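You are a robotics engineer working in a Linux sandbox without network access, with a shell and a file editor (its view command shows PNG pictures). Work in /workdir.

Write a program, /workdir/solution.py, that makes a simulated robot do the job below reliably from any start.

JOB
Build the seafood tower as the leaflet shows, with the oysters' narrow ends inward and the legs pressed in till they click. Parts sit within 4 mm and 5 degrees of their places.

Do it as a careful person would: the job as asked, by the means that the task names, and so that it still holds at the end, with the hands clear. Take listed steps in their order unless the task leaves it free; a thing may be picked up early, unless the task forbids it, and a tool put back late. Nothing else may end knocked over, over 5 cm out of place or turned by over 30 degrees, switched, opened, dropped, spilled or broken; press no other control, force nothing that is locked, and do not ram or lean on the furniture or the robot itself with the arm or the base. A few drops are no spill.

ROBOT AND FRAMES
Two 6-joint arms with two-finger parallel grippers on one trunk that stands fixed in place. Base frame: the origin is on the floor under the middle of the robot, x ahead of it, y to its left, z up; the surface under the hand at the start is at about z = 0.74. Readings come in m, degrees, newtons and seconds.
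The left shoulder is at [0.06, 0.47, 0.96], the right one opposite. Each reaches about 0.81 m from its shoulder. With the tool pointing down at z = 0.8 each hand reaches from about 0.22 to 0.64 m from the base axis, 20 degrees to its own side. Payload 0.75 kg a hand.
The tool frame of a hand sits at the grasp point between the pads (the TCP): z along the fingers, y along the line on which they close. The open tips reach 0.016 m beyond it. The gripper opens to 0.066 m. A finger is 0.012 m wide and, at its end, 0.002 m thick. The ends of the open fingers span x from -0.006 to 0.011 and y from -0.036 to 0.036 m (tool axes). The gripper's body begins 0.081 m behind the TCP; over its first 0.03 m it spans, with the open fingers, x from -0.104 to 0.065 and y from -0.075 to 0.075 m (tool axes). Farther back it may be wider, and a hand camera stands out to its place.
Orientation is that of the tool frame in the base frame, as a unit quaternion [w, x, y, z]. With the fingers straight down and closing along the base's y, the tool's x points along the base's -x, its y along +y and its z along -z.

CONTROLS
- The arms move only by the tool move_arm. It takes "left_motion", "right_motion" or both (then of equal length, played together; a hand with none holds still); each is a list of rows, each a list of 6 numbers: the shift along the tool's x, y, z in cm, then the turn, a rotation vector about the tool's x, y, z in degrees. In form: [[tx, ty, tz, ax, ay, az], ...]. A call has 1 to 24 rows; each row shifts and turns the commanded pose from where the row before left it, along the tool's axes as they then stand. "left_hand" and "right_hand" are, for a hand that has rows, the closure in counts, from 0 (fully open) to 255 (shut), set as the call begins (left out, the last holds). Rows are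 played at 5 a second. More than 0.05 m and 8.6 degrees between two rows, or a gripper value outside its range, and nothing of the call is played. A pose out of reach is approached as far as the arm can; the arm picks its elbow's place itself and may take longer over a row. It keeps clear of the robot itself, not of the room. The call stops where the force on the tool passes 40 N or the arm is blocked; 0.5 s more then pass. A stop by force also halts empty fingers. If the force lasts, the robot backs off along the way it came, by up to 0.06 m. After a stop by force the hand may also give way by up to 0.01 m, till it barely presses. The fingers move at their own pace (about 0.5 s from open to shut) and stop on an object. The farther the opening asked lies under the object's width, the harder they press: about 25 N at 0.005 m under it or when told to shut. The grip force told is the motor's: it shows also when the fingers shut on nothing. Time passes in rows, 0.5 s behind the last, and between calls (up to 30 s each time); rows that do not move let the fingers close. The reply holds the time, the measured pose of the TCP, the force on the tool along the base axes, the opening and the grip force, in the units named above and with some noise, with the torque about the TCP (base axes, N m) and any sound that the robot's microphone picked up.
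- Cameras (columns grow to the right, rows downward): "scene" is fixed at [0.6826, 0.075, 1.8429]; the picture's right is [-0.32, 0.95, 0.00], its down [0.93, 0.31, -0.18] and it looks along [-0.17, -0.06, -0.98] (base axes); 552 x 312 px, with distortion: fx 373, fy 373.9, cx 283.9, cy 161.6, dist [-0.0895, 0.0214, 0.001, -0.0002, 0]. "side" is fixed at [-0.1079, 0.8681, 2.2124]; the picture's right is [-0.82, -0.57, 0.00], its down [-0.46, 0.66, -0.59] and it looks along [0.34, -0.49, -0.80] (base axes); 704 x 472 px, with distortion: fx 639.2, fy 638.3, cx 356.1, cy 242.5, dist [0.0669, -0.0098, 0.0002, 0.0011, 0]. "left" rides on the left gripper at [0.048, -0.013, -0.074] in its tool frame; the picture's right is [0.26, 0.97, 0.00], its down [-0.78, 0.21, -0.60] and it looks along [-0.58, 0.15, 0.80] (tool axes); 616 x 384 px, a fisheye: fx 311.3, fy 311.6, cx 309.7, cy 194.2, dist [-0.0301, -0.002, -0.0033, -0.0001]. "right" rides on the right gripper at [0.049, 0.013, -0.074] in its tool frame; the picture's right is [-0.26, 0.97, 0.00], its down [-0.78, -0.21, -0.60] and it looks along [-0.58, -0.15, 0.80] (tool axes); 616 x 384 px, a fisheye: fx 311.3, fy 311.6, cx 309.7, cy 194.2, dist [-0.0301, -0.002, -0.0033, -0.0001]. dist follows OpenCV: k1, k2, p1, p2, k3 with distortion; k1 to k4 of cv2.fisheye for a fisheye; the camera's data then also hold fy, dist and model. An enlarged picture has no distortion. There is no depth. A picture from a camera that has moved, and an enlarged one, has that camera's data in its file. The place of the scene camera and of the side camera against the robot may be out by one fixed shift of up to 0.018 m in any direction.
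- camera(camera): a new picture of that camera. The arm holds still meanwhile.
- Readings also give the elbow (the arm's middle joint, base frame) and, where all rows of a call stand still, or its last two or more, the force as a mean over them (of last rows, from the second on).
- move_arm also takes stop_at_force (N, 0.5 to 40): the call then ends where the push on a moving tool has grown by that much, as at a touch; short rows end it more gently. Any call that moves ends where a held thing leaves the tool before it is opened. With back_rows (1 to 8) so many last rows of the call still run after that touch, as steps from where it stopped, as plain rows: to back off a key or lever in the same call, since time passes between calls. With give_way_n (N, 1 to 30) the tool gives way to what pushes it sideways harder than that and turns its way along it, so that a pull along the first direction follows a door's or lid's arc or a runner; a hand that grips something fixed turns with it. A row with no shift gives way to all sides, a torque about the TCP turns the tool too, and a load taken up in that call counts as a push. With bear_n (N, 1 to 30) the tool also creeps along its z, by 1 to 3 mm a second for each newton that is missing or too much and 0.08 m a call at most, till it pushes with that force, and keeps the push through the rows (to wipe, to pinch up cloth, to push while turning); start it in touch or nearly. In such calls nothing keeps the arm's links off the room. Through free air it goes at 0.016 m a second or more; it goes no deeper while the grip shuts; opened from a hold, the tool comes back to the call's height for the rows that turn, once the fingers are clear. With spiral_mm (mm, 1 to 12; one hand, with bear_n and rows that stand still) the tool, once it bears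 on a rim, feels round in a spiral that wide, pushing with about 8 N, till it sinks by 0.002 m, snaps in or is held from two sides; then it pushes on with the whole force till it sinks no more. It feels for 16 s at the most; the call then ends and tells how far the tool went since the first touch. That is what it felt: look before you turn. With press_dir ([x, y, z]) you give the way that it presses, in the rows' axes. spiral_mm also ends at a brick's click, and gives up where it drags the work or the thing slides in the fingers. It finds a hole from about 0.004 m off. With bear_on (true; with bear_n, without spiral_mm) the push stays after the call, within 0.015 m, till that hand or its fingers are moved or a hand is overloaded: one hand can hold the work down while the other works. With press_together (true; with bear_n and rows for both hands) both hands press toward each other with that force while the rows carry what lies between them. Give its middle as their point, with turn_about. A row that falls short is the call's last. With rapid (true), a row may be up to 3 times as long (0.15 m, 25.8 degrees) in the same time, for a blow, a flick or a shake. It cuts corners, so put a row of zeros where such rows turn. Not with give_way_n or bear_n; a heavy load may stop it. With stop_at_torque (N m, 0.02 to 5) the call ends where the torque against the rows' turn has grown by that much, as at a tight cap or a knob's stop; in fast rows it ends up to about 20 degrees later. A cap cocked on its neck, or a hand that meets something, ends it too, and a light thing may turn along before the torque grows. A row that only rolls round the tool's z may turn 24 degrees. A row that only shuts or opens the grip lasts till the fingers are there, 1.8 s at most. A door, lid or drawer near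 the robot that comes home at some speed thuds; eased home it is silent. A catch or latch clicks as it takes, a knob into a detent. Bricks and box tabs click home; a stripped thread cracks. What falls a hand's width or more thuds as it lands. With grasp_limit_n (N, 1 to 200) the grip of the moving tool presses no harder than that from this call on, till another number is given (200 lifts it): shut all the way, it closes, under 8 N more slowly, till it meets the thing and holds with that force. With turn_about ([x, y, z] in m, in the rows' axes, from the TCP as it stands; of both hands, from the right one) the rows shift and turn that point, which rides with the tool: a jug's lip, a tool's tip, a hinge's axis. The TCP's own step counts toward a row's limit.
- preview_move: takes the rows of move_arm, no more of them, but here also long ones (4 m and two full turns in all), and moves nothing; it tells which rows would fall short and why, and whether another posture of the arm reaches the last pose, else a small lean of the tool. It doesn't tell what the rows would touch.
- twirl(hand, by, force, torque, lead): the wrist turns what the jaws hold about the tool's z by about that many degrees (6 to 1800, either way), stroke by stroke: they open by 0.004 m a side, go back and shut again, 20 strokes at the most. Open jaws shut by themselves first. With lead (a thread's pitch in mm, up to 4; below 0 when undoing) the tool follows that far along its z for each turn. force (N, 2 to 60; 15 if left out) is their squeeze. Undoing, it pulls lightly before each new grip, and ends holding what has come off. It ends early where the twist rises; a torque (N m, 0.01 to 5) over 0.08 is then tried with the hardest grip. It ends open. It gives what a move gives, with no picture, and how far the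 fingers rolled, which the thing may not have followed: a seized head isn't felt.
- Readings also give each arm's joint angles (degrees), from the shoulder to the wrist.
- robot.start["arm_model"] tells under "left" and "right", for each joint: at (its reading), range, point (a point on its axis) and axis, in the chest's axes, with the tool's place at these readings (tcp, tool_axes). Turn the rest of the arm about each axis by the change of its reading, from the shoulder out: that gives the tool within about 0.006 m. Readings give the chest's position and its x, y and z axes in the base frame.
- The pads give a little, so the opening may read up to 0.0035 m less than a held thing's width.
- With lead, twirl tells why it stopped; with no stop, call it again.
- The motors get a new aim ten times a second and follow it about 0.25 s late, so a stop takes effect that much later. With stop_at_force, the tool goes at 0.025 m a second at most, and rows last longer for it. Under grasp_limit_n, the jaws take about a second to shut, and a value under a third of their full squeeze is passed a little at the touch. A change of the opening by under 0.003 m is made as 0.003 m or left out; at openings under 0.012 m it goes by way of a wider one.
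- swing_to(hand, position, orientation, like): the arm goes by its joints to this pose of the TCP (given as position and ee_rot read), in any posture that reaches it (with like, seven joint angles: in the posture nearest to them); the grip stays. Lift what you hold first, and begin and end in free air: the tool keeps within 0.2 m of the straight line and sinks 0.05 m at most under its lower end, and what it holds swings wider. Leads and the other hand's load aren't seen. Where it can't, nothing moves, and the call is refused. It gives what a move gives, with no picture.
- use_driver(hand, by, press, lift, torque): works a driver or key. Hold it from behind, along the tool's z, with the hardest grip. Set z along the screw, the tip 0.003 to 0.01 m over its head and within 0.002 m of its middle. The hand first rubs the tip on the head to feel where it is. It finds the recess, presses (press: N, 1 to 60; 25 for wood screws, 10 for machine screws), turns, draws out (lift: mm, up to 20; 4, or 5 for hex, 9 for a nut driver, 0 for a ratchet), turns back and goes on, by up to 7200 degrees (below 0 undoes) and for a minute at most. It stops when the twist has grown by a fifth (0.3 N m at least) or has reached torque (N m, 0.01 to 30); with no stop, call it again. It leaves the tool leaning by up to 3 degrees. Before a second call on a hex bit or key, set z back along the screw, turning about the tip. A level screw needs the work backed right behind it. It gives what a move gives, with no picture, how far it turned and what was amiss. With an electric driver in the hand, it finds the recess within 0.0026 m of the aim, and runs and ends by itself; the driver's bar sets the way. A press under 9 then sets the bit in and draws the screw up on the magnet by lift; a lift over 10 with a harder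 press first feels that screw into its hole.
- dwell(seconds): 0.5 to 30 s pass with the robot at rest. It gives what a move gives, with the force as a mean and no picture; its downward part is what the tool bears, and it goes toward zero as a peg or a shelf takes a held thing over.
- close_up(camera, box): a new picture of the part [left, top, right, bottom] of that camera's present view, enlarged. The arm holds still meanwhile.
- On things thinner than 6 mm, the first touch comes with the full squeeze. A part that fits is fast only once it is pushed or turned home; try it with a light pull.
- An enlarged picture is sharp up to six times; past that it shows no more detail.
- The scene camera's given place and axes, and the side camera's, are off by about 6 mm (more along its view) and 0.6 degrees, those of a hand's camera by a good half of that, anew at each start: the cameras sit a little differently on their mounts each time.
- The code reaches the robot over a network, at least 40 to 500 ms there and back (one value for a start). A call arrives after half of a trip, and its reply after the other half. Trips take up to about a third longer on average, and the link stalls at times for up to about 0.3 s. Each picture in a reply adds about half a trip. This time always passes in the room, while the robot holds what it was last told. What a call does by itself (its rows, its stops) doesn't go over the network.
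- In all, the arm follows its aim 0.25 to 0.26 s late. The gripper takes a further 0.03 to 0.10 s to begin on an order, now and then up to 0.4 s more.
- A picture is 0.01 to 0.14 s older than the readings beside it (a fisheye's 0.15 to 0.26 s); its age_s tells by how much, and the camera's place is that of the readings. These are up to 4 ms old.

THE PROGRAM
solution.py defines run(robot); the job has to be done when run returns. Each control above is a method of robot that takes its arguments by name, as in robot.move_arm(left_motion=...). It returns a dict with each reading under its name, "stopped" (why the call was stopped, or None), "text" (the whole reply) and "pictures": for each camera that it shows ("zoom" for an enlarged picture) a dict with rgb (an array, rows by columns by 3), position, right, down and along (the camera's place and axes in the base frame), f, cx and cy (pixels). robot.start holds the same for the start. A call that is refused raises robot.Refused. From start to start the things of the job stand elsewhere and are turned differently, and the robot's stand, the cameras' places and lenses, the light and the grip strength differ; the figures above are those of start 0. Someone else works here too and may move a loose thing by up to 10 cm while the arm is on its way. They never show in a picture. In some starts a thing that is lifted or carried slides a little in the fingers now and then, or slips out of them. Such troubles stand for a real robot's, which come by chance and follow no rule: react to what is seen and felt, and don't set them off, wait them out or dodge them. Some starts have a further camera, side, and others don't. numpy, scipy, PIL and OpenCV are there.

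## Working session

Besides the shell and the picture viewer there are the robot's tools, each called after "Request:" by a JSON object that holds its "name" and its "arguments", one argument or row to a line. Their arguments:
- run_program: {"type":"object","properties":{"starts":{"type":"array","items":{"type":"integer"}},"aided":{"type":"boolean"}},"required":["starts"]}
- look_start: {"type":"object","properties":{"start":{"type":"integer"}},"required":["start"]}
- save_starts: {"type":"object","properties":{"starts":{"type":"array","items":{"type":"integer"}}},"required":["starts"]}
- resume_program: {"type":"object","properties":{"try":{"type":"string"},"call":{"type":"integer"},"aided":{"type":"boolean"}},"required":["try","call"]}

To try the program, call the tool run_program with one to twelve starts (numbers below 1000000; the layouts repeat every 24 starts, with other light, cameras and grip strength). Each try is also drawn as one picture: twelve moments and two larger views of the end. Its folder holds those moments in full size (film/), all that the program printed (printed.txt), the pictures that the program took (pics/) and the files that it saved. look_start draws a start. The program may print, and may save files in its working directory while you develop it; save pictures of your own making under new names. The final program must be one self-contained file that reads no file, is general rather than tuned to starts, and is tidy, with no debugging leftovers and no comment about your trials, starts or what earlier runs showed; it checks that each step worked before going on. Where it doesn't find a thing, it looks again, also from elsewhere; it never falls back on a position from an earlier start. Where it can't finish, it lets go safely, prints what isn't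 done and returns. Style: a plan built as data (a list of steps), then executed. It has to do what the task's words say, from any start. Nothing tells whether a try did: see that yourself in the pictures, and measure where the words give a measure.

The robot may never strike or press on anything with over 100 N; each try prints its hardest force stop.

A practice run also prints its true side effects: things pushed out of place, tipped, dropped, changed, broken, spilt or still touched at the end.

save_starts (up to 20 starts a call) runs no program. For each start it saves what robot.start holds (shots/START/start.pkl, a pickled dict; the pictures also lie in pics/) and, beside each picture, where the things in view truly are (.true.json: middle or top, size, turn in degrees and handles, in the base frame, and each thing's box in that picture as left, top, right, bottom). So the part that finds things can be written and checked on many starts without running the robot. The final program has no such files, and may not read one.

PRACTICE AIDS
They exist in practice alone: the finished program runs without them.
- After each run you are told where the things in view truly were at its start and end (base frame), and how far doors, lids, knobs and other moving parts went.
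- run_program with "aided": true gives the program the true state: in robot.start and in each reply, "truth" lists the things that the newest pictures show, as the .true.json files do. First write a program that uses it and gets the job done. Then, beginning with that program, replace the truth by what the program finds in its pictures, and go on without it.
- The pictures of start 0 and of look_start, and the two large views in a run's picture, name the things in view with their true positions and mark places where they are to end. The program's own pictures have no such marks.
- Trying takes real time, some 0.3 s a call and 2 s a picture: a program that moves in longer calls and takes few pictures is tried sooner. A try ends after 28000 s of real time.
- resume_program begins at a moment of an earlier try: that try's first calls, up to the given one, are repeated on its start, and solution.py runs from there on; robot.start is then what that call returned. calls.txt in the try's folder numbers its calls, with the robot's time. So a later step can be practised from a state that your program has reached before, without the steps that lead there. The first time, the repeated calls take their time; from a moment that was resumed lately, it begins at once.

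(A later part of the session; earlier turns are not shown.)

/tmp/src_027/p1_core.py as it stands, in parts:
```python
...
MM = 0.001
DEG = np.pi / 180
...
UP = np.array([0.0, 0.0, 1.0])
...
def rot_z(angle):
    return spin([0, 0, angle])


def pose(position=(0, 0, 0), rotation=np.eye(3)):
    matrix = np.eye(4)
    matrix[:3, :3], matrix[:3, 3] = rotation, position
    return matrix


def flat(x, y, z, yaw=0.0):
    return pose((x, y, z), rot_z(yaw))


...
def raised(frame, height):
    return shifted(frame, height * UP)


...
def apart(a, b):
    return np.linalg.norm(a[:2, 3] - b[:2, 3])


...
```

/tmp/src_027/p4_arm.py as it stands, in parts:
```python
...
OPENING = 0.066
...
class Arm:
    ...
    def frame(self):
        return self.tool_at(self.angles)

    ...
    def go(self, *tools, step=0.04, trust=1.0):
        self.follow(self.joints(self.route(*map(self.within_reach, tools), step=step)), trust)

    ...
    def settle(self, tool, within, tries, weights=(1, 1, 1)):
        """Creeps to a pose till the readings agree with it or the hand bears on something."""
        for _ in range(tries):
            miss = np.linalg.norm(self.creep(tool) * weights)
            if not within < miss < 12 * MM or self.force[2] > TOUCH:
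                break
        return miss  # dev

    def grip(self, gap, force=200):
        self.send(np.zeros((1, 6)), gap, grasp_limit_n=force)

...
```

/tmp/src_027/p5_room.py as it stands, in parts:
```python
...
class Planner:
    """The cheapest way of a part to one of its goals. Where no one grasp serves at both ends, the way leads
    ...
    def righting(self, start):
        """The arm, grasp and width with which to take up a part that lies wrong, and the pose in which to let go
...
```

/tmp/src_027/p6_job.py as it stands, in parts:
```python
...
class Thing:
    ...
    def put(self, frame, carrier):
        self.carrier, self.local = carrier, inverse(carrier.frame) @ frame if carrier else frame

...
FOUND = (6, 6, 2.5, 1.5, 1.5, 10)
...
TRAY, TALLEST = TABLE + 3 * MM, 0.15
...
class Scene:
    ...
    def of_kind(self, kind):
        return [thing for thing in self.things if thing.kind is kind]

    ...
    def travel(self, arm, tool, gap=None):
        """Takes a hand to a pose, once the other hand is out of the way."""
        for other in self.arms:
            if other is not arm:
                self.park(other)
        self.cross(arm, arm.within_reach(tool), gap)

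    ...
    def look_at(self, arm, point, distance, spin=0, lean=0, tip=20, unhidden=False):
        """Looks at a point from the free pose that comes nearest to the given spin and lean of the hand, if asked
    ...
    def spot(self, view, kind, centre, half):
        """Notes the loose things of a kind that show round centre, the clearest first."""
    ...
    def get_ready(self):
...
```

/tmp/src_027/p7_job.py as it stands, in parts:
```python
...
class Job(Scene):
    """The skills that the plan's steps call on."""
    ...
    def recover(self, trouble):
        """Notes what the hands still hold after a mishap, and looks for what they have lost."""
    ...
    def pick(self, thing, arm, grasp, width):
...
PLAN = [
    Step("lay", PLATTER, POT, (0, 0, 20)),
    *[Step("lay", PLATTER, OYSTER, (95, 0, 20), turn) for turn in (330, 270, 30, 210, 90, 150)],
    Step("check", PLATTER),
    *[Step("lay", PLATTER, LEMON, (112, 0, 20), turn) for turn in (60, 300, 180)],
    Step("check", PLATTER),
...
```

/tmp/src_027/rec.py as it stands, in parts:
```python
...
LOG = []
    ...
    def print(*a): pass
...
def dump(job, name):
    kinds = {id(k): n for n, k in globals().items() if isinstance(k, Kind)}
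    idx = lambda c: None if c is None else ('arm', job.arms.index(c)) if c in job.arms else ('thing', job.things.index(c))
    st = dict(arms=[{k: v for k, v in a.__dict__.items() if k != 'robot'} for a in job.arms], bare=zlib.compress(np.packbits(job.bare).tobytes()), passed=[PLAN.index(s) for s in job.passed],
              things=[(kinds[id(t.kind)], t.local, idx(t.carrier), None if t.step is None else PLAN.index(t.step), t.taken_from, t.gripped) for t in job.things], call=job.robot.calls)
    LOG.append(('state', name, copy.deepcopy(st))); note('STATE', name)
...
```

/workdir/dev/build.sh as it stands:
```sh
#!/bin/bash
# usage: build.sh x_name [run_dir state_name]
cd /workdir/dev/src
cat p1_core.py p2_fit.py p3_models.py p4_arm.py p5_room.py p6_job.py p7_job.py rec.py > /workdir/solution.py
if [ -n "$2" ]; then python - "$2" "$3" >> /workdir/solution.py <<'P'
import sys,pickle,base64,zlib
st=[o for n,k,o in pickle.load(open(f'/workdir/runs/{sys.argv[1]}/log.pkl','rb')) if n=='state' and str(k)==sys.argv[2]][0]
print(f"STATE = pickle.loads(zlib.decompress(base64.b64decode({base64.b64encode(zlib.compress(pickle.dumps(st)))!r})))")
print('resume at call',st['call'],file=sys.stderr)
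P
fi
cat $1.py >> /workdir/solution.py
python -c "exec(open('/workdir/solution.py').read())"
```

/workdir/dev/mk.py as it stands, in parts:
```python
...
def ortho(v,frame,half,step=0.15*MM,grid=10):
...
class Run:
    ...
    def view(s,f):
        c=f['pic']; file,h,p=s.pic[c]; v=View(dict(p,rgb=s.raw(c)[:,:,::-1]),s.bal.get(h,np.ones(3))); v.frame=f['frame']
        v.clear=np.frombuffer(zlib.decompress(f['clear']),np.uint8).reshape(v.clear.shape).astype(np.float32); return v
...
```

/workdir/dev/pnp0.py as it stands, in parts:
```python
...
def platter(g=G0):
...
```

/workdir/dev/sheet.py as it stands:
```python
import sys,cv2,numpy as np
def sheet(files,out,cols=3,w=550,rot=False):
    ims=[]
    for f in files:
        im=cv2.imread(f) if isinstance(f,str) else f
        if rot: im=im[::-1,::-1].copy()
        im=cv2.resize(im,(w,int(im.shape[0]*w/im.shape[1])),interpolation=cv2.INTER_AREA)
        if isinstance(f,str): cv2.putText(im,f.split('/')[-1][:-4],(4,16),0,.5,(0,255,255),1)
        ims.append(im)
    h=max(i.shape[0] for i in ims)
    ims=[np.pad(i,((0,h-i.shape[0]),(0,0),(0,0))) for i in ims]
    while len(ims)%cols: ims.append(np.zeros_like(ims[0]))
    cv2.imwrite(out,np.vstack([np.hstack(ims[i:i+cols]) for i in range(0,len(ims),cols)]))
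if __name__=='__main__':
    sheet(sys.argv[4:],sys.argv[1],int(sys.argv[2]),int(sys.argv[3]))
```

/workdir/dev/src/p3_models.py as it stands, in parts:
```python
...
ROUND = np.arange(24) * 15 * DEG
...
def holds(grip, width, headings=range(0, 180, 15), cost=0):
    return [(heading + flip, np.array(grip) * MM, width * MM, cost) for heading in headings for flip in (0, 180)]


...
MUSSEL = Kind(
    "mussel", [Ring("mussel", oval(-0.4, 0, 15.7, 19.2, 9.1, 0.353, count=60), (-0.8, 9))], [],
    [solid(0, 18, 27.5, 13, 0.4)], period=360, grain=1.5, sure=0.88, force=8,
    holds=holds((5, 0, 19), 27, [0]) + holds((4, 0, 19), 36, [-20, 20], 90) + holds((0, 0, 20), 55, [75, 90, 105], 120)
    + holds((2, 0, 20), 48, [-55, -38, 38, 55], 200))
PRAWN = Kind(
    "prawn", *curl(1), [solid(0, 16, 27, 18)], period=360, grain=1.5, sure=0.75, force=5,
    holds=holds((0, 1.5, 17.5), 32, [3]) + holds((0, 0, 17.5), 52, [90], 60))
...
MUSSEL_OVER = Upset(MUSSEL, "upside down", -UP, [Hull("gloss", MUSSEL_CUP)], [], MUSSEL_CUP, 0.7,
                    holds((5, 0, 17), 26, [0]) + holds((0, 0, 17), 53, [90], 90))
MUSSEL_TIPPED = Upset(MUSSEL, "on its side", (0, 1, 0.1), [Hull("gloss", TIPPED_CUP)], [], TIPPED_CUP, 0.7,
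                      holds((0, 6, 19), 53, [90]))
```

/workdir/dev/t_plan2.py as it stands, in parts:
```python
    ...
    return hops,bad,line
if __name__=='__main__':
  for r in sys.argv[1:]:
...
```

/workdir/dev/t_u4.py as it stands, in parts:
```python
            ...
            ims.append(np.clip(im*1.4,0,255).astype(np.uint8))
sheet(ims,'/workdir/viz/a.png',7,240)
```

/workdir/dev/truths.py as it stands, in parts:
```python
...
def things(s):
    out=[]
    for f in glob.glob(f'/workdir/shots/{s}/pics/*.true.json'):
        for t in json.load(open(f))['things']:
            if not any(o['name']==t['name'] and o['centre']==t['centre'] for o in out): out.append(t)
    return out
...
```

Request:
{"name": "run_program", "arguments": {
  "starts": [52,53,54,62,64,66,67,68],
  "aided": true
}}

```text
start 52: the program ran to its end; ended at 390 s after 176 calls; force stops 0; side effects: none; picture: runs/028_start52/film.png
truly, at the start (base frame, m): large ice platter middle [0.434, -0.056, 0.76], turned -90.0 degrees; oyster middle [0.325, 0.36, 0.755], turned 4.0 degrees; oyster middle [0.323, 0.277, 0.755], turned -8.0 degrees; oyster middle [0.321, 0.194, 0.755], turned 2.0 degrees; oyster middle [0.417, 0.358, 0.755], turned -5.0 degrees; oyster middle [0.415, 0.275, 0.755], turned 7.0 degrees; oyster middle [0.413, 0.192, 0.755], turned -4.0 degrees; lemon half middle [0.335, -0.272, 0.755], turned -90.0 degrees; lemon half middle [0.335, -0.338, 0.755], turned -90.0 degrees; lemon half middle [0.324, -0.403, 0.755], turned 1.0 degrees; sauce pot middle [0.335, -0.47, 0.761], turned -90.0 degrees; small ice dish middle [0.505, -0.34, 0.777], turned -90.0 degrees; prawn middle [0.497, 0.358, 0.752], turned 5.0 degrees; mussel middle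 [0.563, 0.354, 0.753], turned -7.0 degrees; prawn middle [0.495, 0.275, 0.752], turned -6.0 degrees; mussel middle [0.689, 0.188, 0.749], turned -177.0 degrees
truly, at the end (base frame, m): large ice platter middle [0.434, -0.056, 0.76], turned -90.0 degrees; oyster middle [0.325, 0.36, 0.755], turned 4.0 degrees; oyster middle [0.323, 0.277, 0.755], turned -8.0 degrees; oyster middle [0.321, 0.194, 0.755], turned 2.0 degrees; oyster middle [0.417, 0.358, 0.755], turned -5.0 degrees; oyster middle [0.415, 0.275, 0.755], turned 7.0 degrees; oyster middle [0.413, 0.192, 0.755], turned -4.0 degrees; lemon half middle [0.335, -0.272, 0.755], turned -90.0 degrees; lemon half middle [0.335, -0.338, 0.755], turned -90.0 degrees; lemon half middle [0.324, -0.403, 0.755], turned 1.0 degrees; sauce pot middle [0.335, -0.47, 0.761], turned -90.0 degrees; small ice dish middle [0.505, -0.34, 0.777], turned -90.0 degrees; prawn middle [0.497, 0.358, 0.752], turned 5.0 degrees; mussel middle [0.563, 0.357, 0.753], turned -6.0 degrees; prawn middle [0.495, 0.275, 0.752], turned -6.0 degrees; mussel middle [0.69, 0.188, 0.749], turned -177.0 degrees
['0/21/0', '0/19/0', '0/20/0', '0/22/0', '0/21/0', '0/21/0']

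start 53: the program ran to its end; ended at 350 s after 168 calls; force stops 0; side effects: none; picture: runs/028_start53/film.png
truly, at the start (base frame, m): large ice platter middle [0.428, -0.054, 0.76], turned -86.0 degrees; oyster middle [0.327, 0.359, 0.755], turned 157.0 degrees; oyster middle [0.339, 0.261, 0.755], turned -8.0 degrees; oyster middle [0.338, 0.178, 0.755], turned 2.0 degrees; oyster middle [0.432, 0.343, 0.755], turned -5.0 degrees; oyster middle [0.431, 0.26, 0.755], turned 7.0 degrees; oyster middle [0.43, 0.177, 0.755], turned -4.0 degrees; lemon half middle [0.33, -0.275, 0.755], turned -92.0 degrees; lemon half middle [0.328, -0.341, 0.755], turned -92.0 degrees; lemon half middle [0.326, -0.407, 0.755], turned -92.0 degrees; sauce pot middle [0.323, -0.473, 0.761], turned -92.0 degrees; small ice dish middle [0.497, -0.349, 0.777], turned -92.0 degrees; prawn middle [0.511, 0.344, 0.752], turned 5.0 degrees; mussel middle [0.703, 0.262, 0.749], turned -55.0 degrees; prawn middle [0.511, 0.261, 0.752], turned -6.0 degrees; mussel middle [0.728, 0.35, 0.749], turned 168.0 degrees
truly, at the end (base frame, m): large ice platter middle [0.428, -0.054, 0.76], turned -86.0 degrees; oyster middle [0.327, 0.359, 0.755], turned 157.0 degrees; oyster middle [0.339, 0.261, 0.755], turned -8.0 degrees; oyster middle [0.338, 0.178, 0.755], turned 2.0 degrees; oyster middle [0.432, 0.343, 0.755], turned -5.0 degrees; oyster middle [0.431, 0.26, 0.755], turned 7.0 degrees; oyster middle [0.43, 0.177, 0.755], turned -4.0 degrees; lemon half middle [0.33, -0.275, 0.755], turned -92.0 degrees; lemon half middle [0.328, -0.341, 0.755], turned -92.0 degrees; lemon half middle [0.326, -0.407, 0.755], turned -92.0 degrees; sauce pot middle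 [0.323, -0.473, 0.761], turned -92.0 degrees; small ice dish middle [0.497, -0.349, 0.777], turned -92.0 degrees; prawn middle [0.511, 0.344, 0.752], turned 5.0 degrees; mussel middle [0.724, 0.248, 0.749], turned -50.0 degrees; prawn middle [0.511, 0.261, 0.752], turned -6.0 degrees; mussel middle [0.727, 0.351, 0.749], turned 168.0 degrees
['0/16/0', '0/18/0', 'the left arm stopped in row 8 (left hand): the held thing left the tool; the commanded pose is now the measured one', '0/15/0', '0/15/0', '0/15/0']

start 54: the program ran to its end; ended at 397 s after 175 calls; force stops 0; side effects: none; picture: runs/028_start54/film.png
truly, at the start (base frame, m): large ice platter middle [0.43, -0.061, 0.76], turned -90.0 degrees; oyster middle [0.308, 0.354, 0.755], turned 28.0 degrees; oyster middle [0.329, 0.259, 0.755], turned -6.0 degrees; oyster middle [0.33, 0.176, 0.755], turned 4.0 degrees; oyster middle [0.42, 0.343, 0.755], turned -3.0 degrees; oyster middle [0.421, 0.26, 0.755], turned 9.0 degrees; oyster middle [0.422, 0.177, 0.755], turned -2.0 degrees; lemon half middle [0.335, -0.272, 0.755], turned -90.0 degrees; lemon half middle [0.335, -0.338, 0.755], turned -90.0 degrees; lemon half middle [0.335, -0.404, 0.755], turned -90.0 degrees; sauce pot middle [0.335, -0.47, 0.761], turned -90.0 degrees; small ice dish middle [0.505, -0.34, 0.777], turned -90.0 degrees; prawn middle [0.5, 0.346, 0.752], turned 7.0 degrees; mussel middle [0.576, 0.326, 0.753], turned -156.0 degrees; prawn middle [0.501, 0.262, 0.752], turned -4.0 degrees; mussel middle [0.567, 0.261, 0.753], turned 5.0 degrees
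truly, at the end (base frame, m): large ice platter middle [0.43, -0.061, 0.76], turned -90.0 degrees; oyster middle [0.308, 0.354, 0.755], turned 29.0 degrees; oyster middle [0.329, 0.259, 0.755], turned -6.0 degrees; oyster middle [0.33, 0.176, 0.755], turned 4.0 degrees; oyster middle [0.42, 0.343, 0.755], turned -3.0 degrees; oyster middle [0.421, 0.26, 0.755], turned 9.0 degrees; oyster middle [0.422, 0.177, 0.755], turned -2.0 degrees; lemon half middle [0.335, -0.272, 0.755], turned -90.0 degrees; lemon half middle [0.335, -0.338, 0.755], turned -90.0 degrees; lemon half middle [0.335, -0.404, 0.755], turned -90.0 degrees; sauce pot middle [0.335, -0.47, 0.761], turned -90.0 degrees; small ice dish middle [0.505, -0.34, 0.777], turned -90.0 degrees; prawn middle [0.5, 0.346, 0.752], turned 7.0 degrees; mussel middle [0.58, 0.324, 0.753], turned -149.0 degrees; prawn middle [0.501, 0.262, 0.752], turned -4.0 degrees; mussel middle [0.561, 0.263, 0.753], turned 3.0 degrees
['0/13/0', '0/13/0', '0/13/0', '0/12/0', '0/13/0', '0/12/0']

start 62: the program ran to its end; ended at 340 s after 145 calls; force stops 0; side effects: none; picture: runs/028_start62/film.png
truly, at the start (base frame, m): large ice platter middle [0.4, -0.059, 0.76], turned -89.0 degrees; oyster middle [0.287, 0.344, 0.755], turned 6.0 degrees; oyster middle [0.288, 0.261, 0.755], turned -6.0 degrees; oyster middle [0.26, 0.161, 0.755], turned 61.0 degrees; oyster middle [0.379, 0.345, 0.755], turned -3.0 degrees; oyster middle [0.38, 0.262, 0.755], turned 9.0 degrees; oyster middle [0.381, 0.179, 0.755], turned -2.0 degrees; lemon half middle [0.299, -0.274, 0.755], turned -92.0 degrees; lemon half middle [0.297, -0.34, 0.755], turned -92.0 degrees; lemon half middle [0.295, -0.406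, 0.755], turned -92.0 degrees; sauce pot middle [0.294, -0.472, 0.761], turned -92.0 degrees; small ice dish middle [0.467, -0.347, 0.777], turned -92.0 degrees; prawn middle [0.458, 0.348, 0.752], turned 7.0 degrees; mussel middle [0.669, 0.204, 0.749], turned 2.0 degrees; prawn middle [0.46, 0.265, 0.752], turned -4.0 degrees; mussel middle [0.578, 0.307, 0.749], turned -85.0 degrees
truly, at the end (base frame, m): large ice platter middle [0.4, -0.059, 0.76], turned -89.0 degrees; oyster middle [0.289, 0.344, 0.755], turned 6.0 degrees; oyster middle [0.29, 0.261, 0.755], turned -6.0 degrees; oyster middle [0.262, 0.161, 0.755], turned 61.0 degrees; oyster middle [0.381, 0.345, 0.755], turned -3.0 degrees; oyster middle [0.382, 0.263, 0.755], turned 9.0 degrees; oyster middle [0.383, 0.18, 0.755], turned -2.0 degrees; lemon half middle [0.299, -0.274, 0.755], turned -92.0 degrees; lemon half middle [0.297, -0.34, 0.755], turned -92.0 degrees; lemon half middle [0.295, -0.406, 0.755], turned -92.0 degrees; sauce pot middle [0.294, -0.472, 0.761], turned -92.0 degrees; small ice dish middle [0.467, -0.347, 0.777], turned -92.0 degrees; prawn middle [0.461, 0.349, 0.752], turned 7.0 degrees; mussel middle [0.671, 0.203, 0.749], turned -5.0 degrees; prawn middle [0.462, 0.265, 0.752], turned -4.0 degrees; mussel middle [0.639, 0.311, 0.749], turned -83.0 degrees
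['0/22/0', '0/22/0', '0/24/0', '180/72/0']

start 64: the program ran to its end; ended at 330 s after 154 calls; force stops 0; side effects: none; picture: runs/028_start64/film.png
truly, at the start (base frame, m): large ice platter middle [0.417, -0.058, 0.76], turned -89.0 degrees; oyster middle [0.286, 0.348, 0.755], turned 3.0 degrees; oyster middle [0.282, 0.265, 0.755], turned -9.0 degrees; oyster middle [0.278, 0.182, 0.755], turned 1.0 degrees; oyster middle [0.378, 0.344, 0.755], turned -6.0 degrees; oyster middle [0.374, 0.261, 0.755], turned 6.0 degrees; oyster middle [0.37, 0.178, 0.755], turned -5.0 degrees; lemon half middle [0.288, -0.271, 0.755], turned 124.0 degrees; lemon half middle [0.275, -0.338, 0.755], turned -91.0 degrees; lemon half middle [0.274, -0.404, 0.755], turned -91.0 degrees; sauce pot middle [0.273, -0.47, 0.761], turned -91.0 degrees; small ice dish middle [0.445, -0.344, 0.777], turned -91.0 degrees; prawn middle [0.457, 0.342, 0.752], turned 4.0 degrees; mussel middle [0.628, 0.275, 0.749], turned -109.0 degrees; prawn middle [0.454, 0.259, 0.752], turned -7.0 degrees; mussel middle [0.525, 0.287, 0.753], turned -46.0 degrees
truly, at the end (base frame, m): large ice platter middle [0.417, -0.058, 0.76], turned -89.0 degrees; oyster middle [0.288, 0.348, 0.755], turned 2.0 degrees; oyster middle [0.284, 0.265, 0.755], turned -10.0 degrees; oyster middle [0.28, 0.182, 0.755], turned 0.0 degrees; oyster middle [0.38, 0.344, 0.755], turned -7.0 degrees; oyster middle [0.376, 0.261, 0.755], turned 5.0 degrees; oyster middle [0.372, 0.178, 0.755], turned -6.0 degrees; lemon half middle [0.288, -0.271, 0.755], turned 124.0 degrees; lemon half middle [0.275, -0.338, 0.755], turned -91.0 degrees; lemon half middle [0.274, -0.404, 0.755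], turned -91.0 degrees; sauce pot middle [0.273, -0.47, 0.761], turned -91.0 degrees; small ice dish middle [0.445, -0.344, 0.777], turned -91.0 degrees; prawn middle [0.459, 0.342, 0.752], turned 4.0 degrees; mussel middle [0.648, 0.273, 0.749], turned -117.0 degrees; prawn middle [0.456, 0.259, 0.752], turned -7.0 degrees; mussel middle [0.526, 0.29, 0.753], turned -46.0 degrees
['0/6/0', '0/13/0', '180/73/0', '0/5/0', '0/8/0', '0/6/0']

start 66: the program ran to its end; ended at 399 s after 167 calls; force stops 0; side effects: none; picture: runs/028_start66/film.png
truly, at the start (base frame, m): large ice platter middle [0.418, -0.155, 0.76], turned -90.0 degrees; oyster middle [0.281, 0.258, 0.755], turned 2.0 degrees; oyster middle [0.276, 0.175, 0.755], turned -10.0 degrees; oyster middle [0.271, 0.092, 0.755], turned 0.0 degrees; oyster middle [0.373, 0.252, 0.755], turned -7.0 degrees; oyster middle [0.368, 0.169, 0.755], turned 5.0 degrees; oyster middle [0.363, 0.087, 0.755], turned -6.0 degrees; lemon half middle [0.271, -0.369, 0.755], turned -89.0 degrees; lemon half middle [0.272, -0.435, 0.755], turned -89.0 degrees; lemon half middle [0.273, -0.501, 0.755], turned -89.0 degrees; sauce pot middle [0.273, -0.567, 0.761], turned -89.0 degrees; small ice dish middle [0.442, -0.435, 0.777], turned -89.0 degrees; prawn middle [0.452, 0.25, 0.752], turned 3.0 degrees; mussel middle [0.642, 0.219, 0.749], turned 129.0 degrees; prawn middle [0.448, 0.167, 0.752], turned -8.0 degrees; mussel middle [0.623, 0.144, 0.749], turned 171.0 degrees
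truly, at the end (base frame, m): large ice platter middle [0.418, -0.155, 0.76], turned -90.0 degrees; oyster middle [0.281, 0.258, 0.755], turned 2.0 degrees; oyster middle [0.276, 0.175, 0.755], turned -10.0 degrees; oyster middle [0.271, 0.092, 0.755], turned 0.0 degrees; oyster middle [0.373, 0.252, 0.755], turned -7.0 degrees; oyster middle [0.368, 0.169, 0.755], turned 5.0 degrees; oyster middle [0.363, 0.087, 0.755], turned -6.0 degrees; lemon half middle [0.271, -0.369, 0.755], turned -89.0 degrees; lemon half middle [0.272, -0.435, 0.755], turned -89.0 degrees; lemon half middle [0.273, -0.501, 0.755], turned -89.0 degrees; sauce pot middle [0.273, -0.567, 0.761], turned -89.0 degrees; small ice dish middle [0.442, -0.435, 0.777], turned -89.0 degrees; prawn middle [0.452, 0.25, 0.752], turned 3.0 degrees; mussel middle [0.632, 0.212, 0.749], turned 130.0 degrees; prawn middle [0.448, 0.167, 0.752], turned -8.0 degrees; mussel middle [0.623, 0.129, 0.749], turned 166.0 degrees
['0/23/0', '0/23/0', '0/22/0', '0/23/0', '0/22/0', '0/23/0']

start 67: the program ran to its end; ended at 187 s after 66 calls; force stops 0; side effects: none; picture: runs/028_start67/film.png
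truly, at the start (base frame, m): large ice platter middle [0.405, -0.049, 0.76], turned -91.0 degrees; oyster middle [0.278, 0.376, 0.755], turned -150.0 degrees; oyster middle [0.277, 0.281, 0.755], turned -80.0 degrees; oyster middle [0.291, 0.182, 0.755], turned 3.0 degrees; oyster middle [0.383, 0.348, 0.755], turned -4.0 degrees; oyster middle [0.383, 0.265, 0.755], turned 8.0 degrees; oyster middle [0.383, 0.182, 0.755], turned -3.0 degrees; lemon half middle [0.285, -0.272, 0.755], turned -90.0 degrees; lemon half middle [0.285, -0.338, 0.755], turned -90.0 degrees; lemon half middle [0.285, -0.404, 0.755], turned -90.0 degrees; sauce pot middle [0.285, -0.47, 0.761], turned -90.0 degrees; small ice dish middle [0.455, -0.34, 0.777], turned -90.0 degrees; prawn middle [0.463, 0.35, 0.752], turned 6.0 degrees; mussel middle [0.713, 0.251, 0.749], turned 21.0 degrees; prawn middle [0.463, 0.267, 0.752], turned -5.0 degrees; mussel middle [0.616, 0.199, 0.749], turned -170.0 degrees
truly, at the end (base frame, m): large ice platter middle [0.405, -0.049, 0.76], turned -91.0 degrees; oyster middle [0.278, 0.376, 0.755], turned -150.0 degrees; oyster middle [0.277, 0.281, 0.755], turned -80.0 degrees; oyster middle [0.291, 0.182, 0.755], turned 3.0 degrees; oyster middle [0.383, 0.348, 0.755], turned -4.0 degrees; oyster middle [0.383, 0.265, 0.755], turned 8.0 degrees; oyster middle [0.383, 0.182, 0.755], turned -3.0 degrees; lemon half middle [0.285, -0.272, 0.755], turned -90.0 degrees; lemon half middle [0.285, -0.338, 0.755], turned -90.0 degrees; lemon half middle [0.285, -0.404, 0.755], turned -90.0 degrees; sauce pot middle [0.285, -0.47, 0.761], turned -90.0 degrees; small ice dish middle [0.455, -0.34, 0.777], turned -90.0 degrees; prawn middle [0.463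, 0.35, 0.752], turned 6.0 degrees; mussel middle [0.775, 0.302, 0.749], turned 17.0 degrees; prawn middle [0.463, 0.267, 0.752], turned -5.0 degrees; mussel middle [0.616, 0.199, 0.749], turned -170.0 degrees
Traceback (most recent call last):
  File "solution.py", line 1838, in run
    try: main(robot)
         ~~~~^^^^^^^
  File "solution.py", line 1874, in main
    job.pick(thing, arm, grasp, width)
    ~~~~~~~~^^^^^^^^^^^^^^^^^^^^^^^^^^
  File "solution.py", line 1458, in pick
    looked_again = self.recheck(arm, thing, view) is not view
                   ~~~~~~~~~~~~^^^^^^^^^^^^^^^^^^
  File "solution.py", line 1307, in recheck
    self.lose(arm, thing, view)
    ~~~~~~~~~^^^^^^^^^^^^^^^^^^
  File "solution.py", line 1317, in lose
    self.things.remove(thing)
    ~~~~~~~~~~~~~~~~~~^^^^^^^
ValueError: list.remove(x): x not in list

start 68: the program ran to its end; ended at 367 s after 168 calls; force stops 0; side effects: none; picture: runs/028_start68/film.png
truly, at the start (base frame, m): large ice platter middle [0.442, -0.155, 0.76], turned -91.0 degrees; oyster middle [0.278, 0.269, 0.755], turned -59.0 degrees; oyster middle [0.281, 0.167, 0.755], turned -5.0 degrees; oyster middle [0.275, 0.079, 0.755], turned 67.0 degrees; oyster middle [0.37, 0.253, 0.755], turned -2.0 degrees; oyster middle [0.373, 0.17, 0.755], turned 10.0 degrees; oyster middle [0.376, 0.087, 0.755], turned -1.0 degrees; lemon half middle [0.285, -0.372, 0.755], turned -90.0 degrees; lemon half middle [0.285, -0.438, 0.755], turned -90.0 degrees; lemon half middle [0.285, -0.504, 0.755], turned -90.0 degrees; sauce pot middle [0.285, -0.57, 0.761], turned -90.0 degrees; small ice dish middle [0.455, -0.44, 0.777], turned -90.0 degrees; prawn middle [0.449, 0.258, 0.752],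 turned 8.0 degrees; mussel middle [0.516, 0.259, 0.753], turned -4.0 degrees; prawn middle [0.453, 0.175, 0.752], turned -3.0 degrees; mussel middle [0.605, 0.087, 0.749], turned -64.0 degrees
truly, at the end (base frame, m): large ice platter middle [0.442, -0.155, 0.76], turned -91.0 degrees; oyster middle [0.278, 0.269, 0.755], turned -59.0 degrees; oyster middle [0.281, 0.167, 0.755], turned -5.0 degrees; oyster middle [0.275, 0.079, 0.755], turned 67.0 degrees; oyster middle [0.37, 0.253, 0.755], turned -2.0 degrees; oyster middle [0.373, 0.17, 0.755], turned 10.0 degrees; oyster middle [0.376, 0.087, 0.755], turned -1.0 degrees; lemon half middle [0.285, -0.372, 0.755], turned -90.0 degrees; lemon half middle [0.285, -0.438, 0.755], turned -90.0 degrees; lemon half middle [0.285, -0.504, 0.755], turned -90.0 degrees; sauce pot middle [0.285, -0.57, 0.761], turned -90.0 degrees; small ice dish middle [0.455, -0.44, 0.777], turned -90.0 degrees; prawn middle [0.449, 0.258, 0.752], turned 8.0 degrees; mussel middle [0.512, 0.262, 0.753], turned -1.0 degrees; prawn middle [0.453, 0.175, 0.752], turned -3.0 degrees; mussel middle [0.594, 0.092, 0.749], turned -75.0 degrees
['0/15/0', '0/15/0', '0/15/0', '0/14/0', '0/12/0', '0/12/0']
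```

```bash
cd /workdir/dev; cat > src/x_tip2.py <<'E'
def main(robot):
    job = Job(robot, PLAN); job.get_ready()
    def truth():
        T = robot.r.camera(camera='scene')['truth']; T = T['things'] if isinstance(T, dict) else T
        return [x for x in T if x['name'] == 'mussel']
    T = truth(); out = []
    for i in range(len(T)):
        t = T[i]; side = (i + int(job.platter.frame[0, 3] * 1000)) % 2
        for rep in range(3):
            thing = min(job.of_kind(MUSSEL), key=lambda m: np.hypot(*(m.frame[:2, 3] - t['centre'][:2])))
            try:
                K = copy.copy(MUSSEL); K.up = np.array([0, 1, .1]) if side else -UP
                if side: K.holds = holds((0, 0, 20), 55, [90])
                room = job.room(thing); tray = [m for m in job.of_kind(PRAWN)]
                spots = [thing.frame[:3, 3]] + [p.frame[:3, 3] + [.065, dy, 0] for p in tray for dy in (0, -.04, .04)]
                spots = [s for s in spots if min(apart(pose(s), o.frame) for o in job.things if o is not thing) > .05 and min(apart(pose(s), o.frame) for o in tray) < .085] or spots[:1]
                planner = Planner(job.arms, room, K, [thing.frame], [pose(s, rot_z(y)) for s in spots for y in ROUND])
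                arm, grasp, width, release = planner.righting(thing.frame)
                job.pick(thing, arm, grasp, width)
                job.travel(arm, raised(release, 0.02)); arm.settle(release, 3 * MM, 2)
                arm.grip(OPENING); thing.put(flat(*release[:2, 3], TRAY), None); arm.go(raised(arm.frame, 0.04))
                robot.dwell(seconds=2); t1 = truth(); robot.dwell(seconds=5); t2 = truth()
                other = [x for j, x in enumerate(T) if j != i]
                sel = lambda L: max(L, key=lambda x: min(np.hypot(*np.subtract(x['centre'], o['centre'])[:2]) for o in other))
                t1, t = sel(t1), sel(t2); T[i] = t
                out.append(f"{side}: {t['tilt']}/{np.hypot(*(thing.frame[:2, 3] - t['centre'][:2])) / MM:.0f}/{np.linalg.norm(np.subtract(t1['centre'], t['centre'])) / MM:.0f} z{t['centre'][2]}")
                thing.put(flat(*t['centre'][:2], TRAY, t['yaw'] * DEG), None)
                if t['tilt'] > 10:
                    for d, s, l in ((0.27, 0, 0), (0.27, 75, 0), (0.33, -75, 10), (0.16, 0, 0), (0.16, 90, 0), (0.15, -90, 15)):
                        v = job.look_at(arm, np.array(t['centre']), d, s, l); LOG.append(('fit', dict(n=0, frame=v.frame, hidden=[], kind='mussel', guess=thing.frame, slack=FOUND, reach=0, out=thing.frame, share=0, matched=0, truth=t, clear=zlib.compress(v.clear.astype(np.uint8).tobytes(), 1)), None))
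                    thing.kind = MUSSEL_TIPPED if t['tilt'] < 130 else MUSSEL_OVER
                    dump(job, robot.calls); break
                job.things.remove(thing); job.spot(job.look_at(arm, np.array(t['centre']), 0.25), MUSSEL, np.array(t['centre']), 0.1)
            except Trouble as e:
                out.append(str(e)[:40]); job.recover(e)
    builtins.print(out)
E
./build.sh x_tip2
```

```text
(no output)
```

Request:
{"name": "run_program", "arguments": {
  "starts": [52,54,64,68,69,70],
  "aided": true
}}

```text
start 52: the program ran to its end; ended at 226 s after 89 calls; force stops 0; side effects: none; picture: runs/029_start52/film.png
truly, at the start (base frame, m): large ice platter middle [0.434, -0.056, 0.76], turned -90.0 degrees; oyster middle [0.325, 0.36, 0.755], turned 4.0 degrees; oyster middle [0.323, 0.277, 0.755], turned -8.0 degrees; oyster middle [0.321, 0.194, 0.755], turned 2.0 degrees; oyster middle [0.417, 0.358, 0.755], turned -5.0 degrees; oyster middle [0.415, 0.275, 0.755], turned 7.0 degrees; oyster middle [0.413, 0.192, 0.755], turned -4.0 degrees; lemon half middle [0.335, -0.272, 0.755], turned -90.0 degrees; lemon half middle [0.335, -0.338, 0.755], turned -90.0 degrees; lemon half middle [0.324, -0.403, 0.755], turned 1.0 degrees; sauce pot middle [0.335, -0.47, 0.761], turned -90.0 degrees; small ice dish middle [0.505, -0.34, 0.777], turned -90.0 degrees; prawn middle [0.497, 0.358, 0.752], turned 5.0 degrees; mussel middle [0.563, 0.354, 0.753], turned -7.0 degrees; prawn middle [0.495, 0.275, 0.752], turned -6.0 degrees; mussel middle [0.689, 0.188, 0.749], turned -177.0 degrees
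truly, at the end (base frame, m): large ice platter middle [0.434, -0.056, 0.76], turned -90.0 degrees; oyster middle [0.325, 0.36, 0.755], turned 4.0 degrees; oyster middle [0.323, 0.277, 0.755], turned -8.0 degrees; oyster middle [0.321, 0.194, 0.755], turned 2.0 degrees; oyster middle [0.417, 0.358, 0.755], turned -5.0 degrees; oyster middle [0.415, 0.275, 0.755], turned 7.0 degrees; oyster middle [0.413, 0.192, 0.755], turned -4.0 degrees; lemon half middle [0.335, -0.272, 0.755], turned -90.0 degrees; lemon half middle [0.335, -0.338, 0.755], turned -90.0 degrees; lemon half middle [0.324, -0.403, 0.755], turned 1.0 degrees; sauce pot middle [0.335, -0.47, 0.761], turned -90.0 degrees; small ice dish middle [0.505, -0.34, 0.777], turned -90.0 degrees; prawn middle [0.497, 0.358, 0.752], turned 5.0 degrees; mussel middle [0.564, 0.31, 0.753], turned -66.0 degrees; prawn middle [0.495, 0.275, 0.752], turned -6.0 degrees; mussel middle [0.689, 0.188, 0.749], turned -177.0 degrees
['0: 180/30/0 z0.753', 'there is no way to turn the mussel', 'there is no way to turn the mussel', 'there is no way to turn the mussel']

start 54: the program ran to its end; ended at 347 s after 139 calls; force stops 0; side effects: none; picture: runs/029_start54/film.png
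truly, at the start (base frame, m): large ice platter middle [0.43, -0.061, 0.76], turned -90.0 degrees; oyster middle [0.308, 0.354, 0.755], turned 28.0 degrees; oyster middle [0.329, 0.259, 0.755], turned -6.0 degrees; oyster middle [0.33, 0.176, 0.755], turned 4.0 degrees; oyster middle [0.42, 0.343, 0.755], turned -3.0 degrees; oyster middle [0.421, 0.26, 0.755], turned 9.0 degrees; oyster middle [0.422, 0.177, 0.755], turned -2.0 degrees; lemon half middle [0.335, -0.272, 0.755], turned -90.0 degrees; lemon half middle [0.335, -0.338, 0.755], turned -90.0 degrees; lemon half middle [0.335, -0.404, 0.755], turned -90.0 degrees; sauce pot middle [0.335, -0.47, 0.761], turned -90.0 degrees; small ice dish middle [0.505, -0.34, 0.777], turned -90.0 degrees; prawn middle [0.5, 0.346, 0.752], turned 7.0 degrees; mussel middle [0.576, 0.326, 0.753], turned -156.0 degrees; prawn middle [0.501, 0.262, 0.752], turned -4.0 degrees; mussel middle [0.567, 0.261, 0.753], turned 5.0 degrees
truly, at the end (base frame, m): large ice platter middle [0.43, -0.061, 0.76], turned -90.0 degrees; oyster middle [0.283, 0.343, 0.755], turned 30.0 degrees; oyster middle [0.305, 0.248, 0.755], turned -5.0 degrees; oyster middle [0.308, 0.165, 0.755], turned 5.0 degrees; oyster middle [0.395, 0.334, 0.755], turned -2.0 degrees; oyster middle [0.397, 0.251, 0.755], turned 10.0 degrees; oyster middle [0.4, 0.168, 0.755], turned -1.0 degrees; lemon half middle [0.335, -0.272, 0.755], turned -90.0 degrees; lemon half middle [0.335, -0.338, 0.755], turned -90.0 degrees; lemon half middle [0.335, -0.404, 0.755], turned -90.0 degrees; sauce pot middle [0.335, -0.47, 0.761], turned -90.0 degrees; small ice dish middle [0.505, -0.34, 0.777], turned -90.0 degrees; prawn middle [0.474, 0.339, 0.752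], turned 8.0 degrees; mussel middle [0.596, 0.325, 0.749], turned -109.0 degrees; prawn middle [0.477, 0.256, 0.752], turned -3.0 degrees; mussel middle [0.592, 0.393, 0.749], turned -86.0 degrees
solution.py:1008: RuntimeWarning: invalid value encountered in arccos
  tilt = np.arccos(min(up[2], 1)) / DEG
['the fingers did not get round the mussel', 'the mussel was not where it had been', '1: 0/44/0 z0.749', 'the left arm stopped in row 7 (left hand', '0: 180/29/0 z0.749']

start 64: the program ran to its end; ended at 241 s after 100 calls; force stops 0; side effects: none; picture: runs/029_start64/film.png
truly, at the start (base frame, m): large ice platter middle [0.417, -0.058, 0.76], turned -89.0 degrees; oyster middle [0.286, 0.348, 0.755], turned 3.0 degrees; oyster middle [0.282, 0.265, 0.755], turned -9.0 degrees; oyster middle [0.278, 0.182, 0.755], turned 1.0 degrees; oyster middle [0.378, 0.344, 0.755], turned -6.0 degrees; oyster middle [0.374, 0.261, 0.755], turned 6.0 degrees; oyster middle [0.37, 0.178, 0.755], turned -5.0 degrees; lemon half middle [0.288, -0.271, 0.755], turned 124.0 degrees; lemon half middle [0.275, -0.338, 0.755], turned -91.0 degrees; lemon half middle [0.274, -0.404, 0.755], turned -91.0 degrees; sauce pot middle [0.273, -0.47, 0.761], turned -91.0 degrees; small ice dish middle [0.445, -0.344, 0.777], turned -91.0 degrees; prawn middle [0.457, 0.342, 0.752], turned 4.0 degrees; mussel middle [0.628, 0.275, 0.749], turned -109.0 degrees; prawn middle [0.454, 0.259, 0.752], turned -7.0 degrees; mussel middle [0.525, 0.287, 0.753], turned -46.0 degrees
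truly, at the end (base frame, m): large ice platter middle [0.417, -0.058, 0.76], turned -89.0 degrees; oyster middle [0.286, 0.348, 0.755], turned 3.0 degrees; oyster middle [0.282, 0.265, 0.755], turned -9.0 degrees; oyster middle [0.278, 0.182, 0.755], turned 1.0 degrees; oyster middle [0.378, 0.344, 0.755], turned -6.0 degrees; oyster middle [0.374, 0.261, 0.755], turned 6.0 degrees; oyster middle [0.37, 0.178, 0.755], turned -5.0 degrees; lemon half middle [0.288, -0.271, 0.755], turned 124.0 degrees; lemon half middle [0.275, -0.338, 0.755], turned -91.0 degrees; lemon half middle [0.274, -0.404, 0.755], turned -91.0 degrees; sauce pot middle [0.273, -0.47, 0.761], turned -91.0 degrees; small ice dish middle [0.445, -0.344, 0.777], turned -91.0 degrees; prawn middle [0.457, 0.342, 0.752], turned 4.0 degrees; mussel middle [0.524, 0.373, 0.756], turned 178.0 degrees; prawn middle [0.454, 0.259, 0.752], turned -7.0 degrees; mussel middle [0.521, 0.262, 0.753], turned -94.0 degrees
solution.py:1008: RuntimeWarning: invalid value encountered in arccos
  tilt = np.arccos(min(up[2], 1)) / DEG
['1: 83/7/0 z0.756', '0: 180/10/0 z0.753']

start 68: the program ran to its end; ended at 285 s after 115 calls; force stops 0; side effects: none; picture: runs/029_start68/film.png
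truly, at the start (base frame, m): large ice platter middle [0.442, -0.155, 0.76], turned -91.0 degrees; oyster middle [0.278, 0.269, 0.755], turned -59.0 degrees; oyster middle [0.281, 0.167, 0.755], turned -5.0 degrees; oyster middle [0.275, 0.079, 0.755], turned 67.0 degrees; oyster middle [0.37, 0.253, 0.755], turned -2.0 degrees; oyster middle [0.373, 0.17, 0.755], turned 10.0 degrees; oyster middle [0.376, 0.087, 0.755], turned -1.0 degrees; lemon half middle [0.285, -0.372, 0.755], turned -90.0 degrees; lemon half middle [0.285, -0.438, 0.755], turned -90.0 degrees; lemon half middle [0.285, -0.504, 0.755], turned -90.0 degrees; sauce pot middle [0.285, -0.57, 0.761], turned -90.0 degrees; small ice dish middle [0.455, -0.44, 0.777], turned -90.0 degrees; prawn middle [0.449, 0.258, 0.752], turned 8.0 degrees; mussel middle [0.516, 0.259, 0.753], turned -4.0 degrees; prawn middle [0.453, 0.175, 0.752], turned -3.0 degrees; mussel middle [0.605, 0.087, 0.749], turned -64.0 degrees
truly, at the end (base frame, m): large ice platter middle [0.442, -0.155, 0.76], turned -91.0 degrees; oyster middle [0.279, 0.269, 0.755], turned -59.0 degrees; oyster middle [0.282, 0.167, 0.755], turned -5.0 degrees; oyster middle [0.276, 0.079, 0.755], turned 67.0 degrees; oyster middle [0.371, 0.253, 0.755], turned -2.0 degrees; oyster middle [0.374, 0.17, 0.755], turned 10.0 degrees; oyster middle [0.377, 0.087, 0.755], turned -1.0 degrees; lemon half middle [0.285, -0.372, 0.755], turned -90.0 degrees; lemon half middle [0.285, -0.438, 0.755], turned -90.0 degrees; lemon half middle [0.285, -0.504, 0.755], turned -90.0 degrees; sauce pot middle [0.285, -0.57, 0.761], turned -90.0 degrees; small ice dish middle [0.455, -0.44, 0.777], turned -90.0 degrees; prawn middle [0.45, 0.258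, 0.752], turned 8.0 degrees; mussel middle [0.521, 0.218, 0.753], turned 88.0 degrees; prawn middle [0.454, 0.175, 0.752], turned -3.0 degrees; mussel middle [0.605, 0.087, 0.749], turned -64.0 degrees
['0: 0/67/0 z0.753', '0: 180/15/0 z0.753', 'there is no way to turn the mussel', 'there is no way to turn the mussel', 'there is no way to turn the mussel']

start 69: the program ran to its end; ended at 513 s after 212 calls; force stops 0; side effects: none; picture: runs/029_start69/film.png
truly, at the start (base frame, m): large ice platter middle [0.496, -0.051, 0.76], turned -92.0 degrees; oyster middle [0.371, 0.343, 0.755], turned -27.0 degrees; oyster middle [0.391, 0.265, 0.755], turned -7.0 degrees; oyster middle [0.391, 0.182, 0.755], turned 3.0 degrees; oyster middle [0.483, 0.348, 0.755], turned -4.0 degrees; oyster middle [0.483, 0.265, 0.755], turned 8.0 degrees; oyster middle [0.483, 0.182, 0.755], turned -3.0 degrees; lemon half middle [0.388, -0.272, 0.755], turned -92.0 degrees; lemon half middle [0.386, -0.338, 0.755], turned -92.0 degrees; lemon half middle [0.384, -0.404, 0.755], turned -92.0 degrees; sauce pot middle [0.382, -0.47, 0.761], turned -92.0 degrees; small ice dish middle [0.556, -0.345, 0.777], turned -92.0 degrees; prawn middle [0.563, 0.35, 0.752], turned 6.0 degrees; mussel middle [0.727, 0.343, 0.749], turned -81.0 degrees; prawn middle [0.563, 0.267, 0.752], turned -5.0 degrees; mussel middle [0.645, 0.249, 0.753], turned -55.0 degrees
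truly, at the end (base frame, m): large ice platter middle [0.496, -0.051, 0.76], turned -92.0 degrees; oyster middle [0.372, 0.343, 0.755], turned -28.0 degrees; oyster middle [0.391, 0.265, 0.755], turned -7.0 degrees; oyster middle [0.391, 0.182, 0.755], turned 3.0 degrees; oyster middle [0.483, 0.348, 0.755], turned -4.0 degrees; oyster middle [0.483, 0.265, 0.755], turned 8.0 degrees; oyster middle [0.483, 0.182, 0.755], turned -3.0 degrees; lemon half middle [0.388, -0.272, 0.755], turned -92.0 degrees; lemon half middle [0.386, -0.338, 0.755], turned -92.0 degrees; lemon half middle [0.384, -0.404, 0.755], turned -92.0 degrees; sauce pot middle [0.382, -0.47, 0.761], turned -92.0 degrees; small ice dish middle [0.556, -0.345, 0.777], turned -92.0 degrees; prawn middle [0.563, 0.35, 0.752], turned 6.0 degrees; mussel middle [0.648, 0.317, 0.757], turned -149.0 degrees; prawn middle [0.563, 0.266, 0.752], turned -5.0 degrees; mussel middle [0.613, 0.374, 0.753], turned -24.0 degrees
solution.py:1008: RuntimeWarning: invalid value encountered in arccos
  tilt = np.arccos(min(up[2], 1)) / DEG
['1: 0/22/0 z0.753', '1: 59/11/0 z0.757', 'the mussel was not where it had been', '0: 180/26/0 z0.753']

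start 70: the program ran to its end; ended at 314 s after 122 calls; force stops 0; side effects: none; picture: runs/029_start70/film.png
truly, at the start (base frame, m): large ice platter middle [0.532, -0.101, 0.76], turned -94.0 degrees; oyster middle [0.391, 0.298, 0.755], turned 5.0 degrees; oyster middle [0.391, 0.215, 0.755], turned -7.0 degrees; oyster middle [0.378, 0.133, 0.755], turned -8.0 degrees; oyster middle [0.483, 0.298, 0.755], turned -4.0 degrees; oyster middle [0.483, 0.215, 0.755], turned 8.0 degrees; oyster middle [0.483, 0.132, 0.755], turned -3.0 degrees; lemon half middle [0.385, -0.322, 0.755], turned -90.0 degrees; lemon half middle [0.385, -0.388, 0.755], turned -90.0 degrees; lemon half middle [0.385, -0.454, 0.755], turned -90.0 degrees; sauce pot middle [0.385, -0.52, 0.761], turned -90.0 degrees; small ice dish middle [0.555, -0.39, 0.777], turned -90.0 degrees; prawn middle [0.563, 0.3, 0.752], turned 6.0 degrees; mussel middle [0.629, 0.298, 0.753], turned -6.0 degrees; prawn middle [0.563, 0.217, 0.752], turned -5.0 degrees; mussel middle [0.629, 0.215, 0.753], turned 4.0 degrees
truly, at the end (base frame, m): large ice platter middle [0.532, -0.101, 0.76], turned -94.0 degrees; oyster middle [0.391, 0.298, 0.755], turned 5.0 degrees; oyster middle [0.391, 0.215, 0.755], turned -7.0 degrees; oyster middle [0.378, 0.133, 0.755], turned -8.0 degrees; oyster middle [0.483, 0.298, 0.755], turned -4.0 degrees; oyster middle [0.483, 0.215, 0.755], turned 8.0 degrees; oyster middle [0.483, 0.132, 0.755], turned -3.0 degrees; lemon half middle [0.385, -0.322, 0.755], turned -90.0 degrees; lemon half middle [0.385, -0.388, 0.755], turned -90.0 degrees; lemon half middle [0.385, -0.454, 0.755], turned -90.0 degrees; sauce pot middle [0.385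, -0.52, 0.761], turned -90.0 degrees; small ice dish middle [0.555, -0.39, 0.777], turned -90.0 degrees; prawn middle [0.563, 0.3, 0.752], turned 6.0 degrees; mussel middle [0.64, 0.287, 0.755], turned -145.0 degrees; prawn middle [0.563, 0.217, 0.752], turned -5.0 degrees; mussel middle [0.614, 0.328, 0.757], turned -49.0 degrees
solution.py:1008: RuntimeWarning: invalid value encountered in arccos
  tilt = np.arccos(min(up[2], 1)) / DEG
['1: 63/12/0 z0.755', '0: 168/35/0 z0.757']
```

```bash
cd /workdir/dev; cat > upset.py <<'E'
from mk import *
def cases():
    out=[]
    for r in sorted(glob.glob('/workdir/runs/02[89]_*')):
        R=Run(r.split('/')[-1])
        for f in R.fits:
            if f['reach']==0 and 'truth' in f: out.append((r[-11:].replace('_start',':'),f['pic'],R.view(f),f['truth']))
    return out
if __name__=='__main__':
    ims=[]; C=cases(); last=None; i=0
    for r,c,v,t in C:
        i=i+1 if t==last else 0; last=t
        if i==0: print(r,c,t)
        p=np.array(t['centre']); d=np.linalg.norm(v.frame[:3,3]-p)
        if i in (0,3,4):
            im=ortho(v,flat(*p),.05,.05/100,0); im=np.clip(im*1.3,0,255).astype(np.uint8); cv2.putText(im,f'{r} {c} t{t["tilt"]} {d:.2f}',(3,12),0,.4,(0,255,255),1); ims.append(im)
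    sheet(ims,'/workdir/viz/a.png',9,200)
E
OMP_NUM_THREADS=1 python upset.py
```

```text
028:62 127 {'name': 'mussel', 'centre': [0.639, 0.311, 0.749], 'size': [0.055, 0.027, 0.018], 'yaw': -83.0, 'tilt': 180, 'foot_top_z': [0.74, 0.758]}
028:64 82 {'name': 'mussel', 'centre': [0.648, 0.273, 0.749], 'size': [0.055, 0.027, 0.018], 'yaw': -117.0, 'tilt': 180, 'foot_top_z': [0.74, 0.758]}
029:52 74 {'name': 'mussel', 'centre': [0.56, 0.361, 0.753], 'size': [0.055, 0.027, 0.018], 'yaw': -63.0, 'tilt': 180, 'foot_top_z': [0.744, 0.762]}
029:54 122 {'name': 'mussel', 'centre': [0.592, 0.393, 0.749], 'size': [0.055, 0.027, 0.018], 'yaw': -86.0, 'tilt': 180, 'foot_top_z': [0.74, 0.758]}
029:64 51 {'name': 'mussel', 'centre': [0.524, 0.373, 0.756], 'size': [0.055, 0.027, 0.018], 'yaw': 178.0, 'tilt': 83, 'foot_top_z': [0.741, 0.771]}
029:64 83 {'name': 'mussel', 'centre': [0.521, 0.262, 0.753], 'size': [0.055, 0.027, 0.018], 'yaw': -94.0, 'tilt': 180, 'foot_top_z': [0.744, 0.762]}
029:68 98 {'name': 'mussel', 'centre': [0.521, 0.218, 0.753], 'size': [0.055, 0.027, 0.018], 'yaw': 88.0, 'tilt': 180, 'foot_top_z': [0.744, 0.762]}
029:69 90 {'name': 'mussel', 'centre': [0.648, 0.317, 0.757], 'size': [0.055, 0.027, 0.018], 'yaw': -149.0, 'tilt': 59, 'foot_top_z': [0.737, 0.777]}
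029:69 193 {'name': 'mussel', 'centre': [0.613, 0.374, 0.753], 'size': [0.055, 0.027, 0.018], 'yaw': -24.0, 'tilt': 180, 'foot_top_z': [0.744, 0.762]}
029:70 71 {'name': 'mussel', 'centre': [0.64, 0.287, 0.755], 'size': [0.055, 0.027, 0.018], 'yaw': -145.0, 'tilt': 63, 'foot_top_z': [0.739, 0.772]}
029:70 105 {'name': 'mussel', 'centre': [0.614, 0.328, 0.757], 'size': [0.055, 0.027, 0.018], 'yaw': -49.0, 'tilt': 168, 'foot_top_z': [0.742, 0.772]}
```

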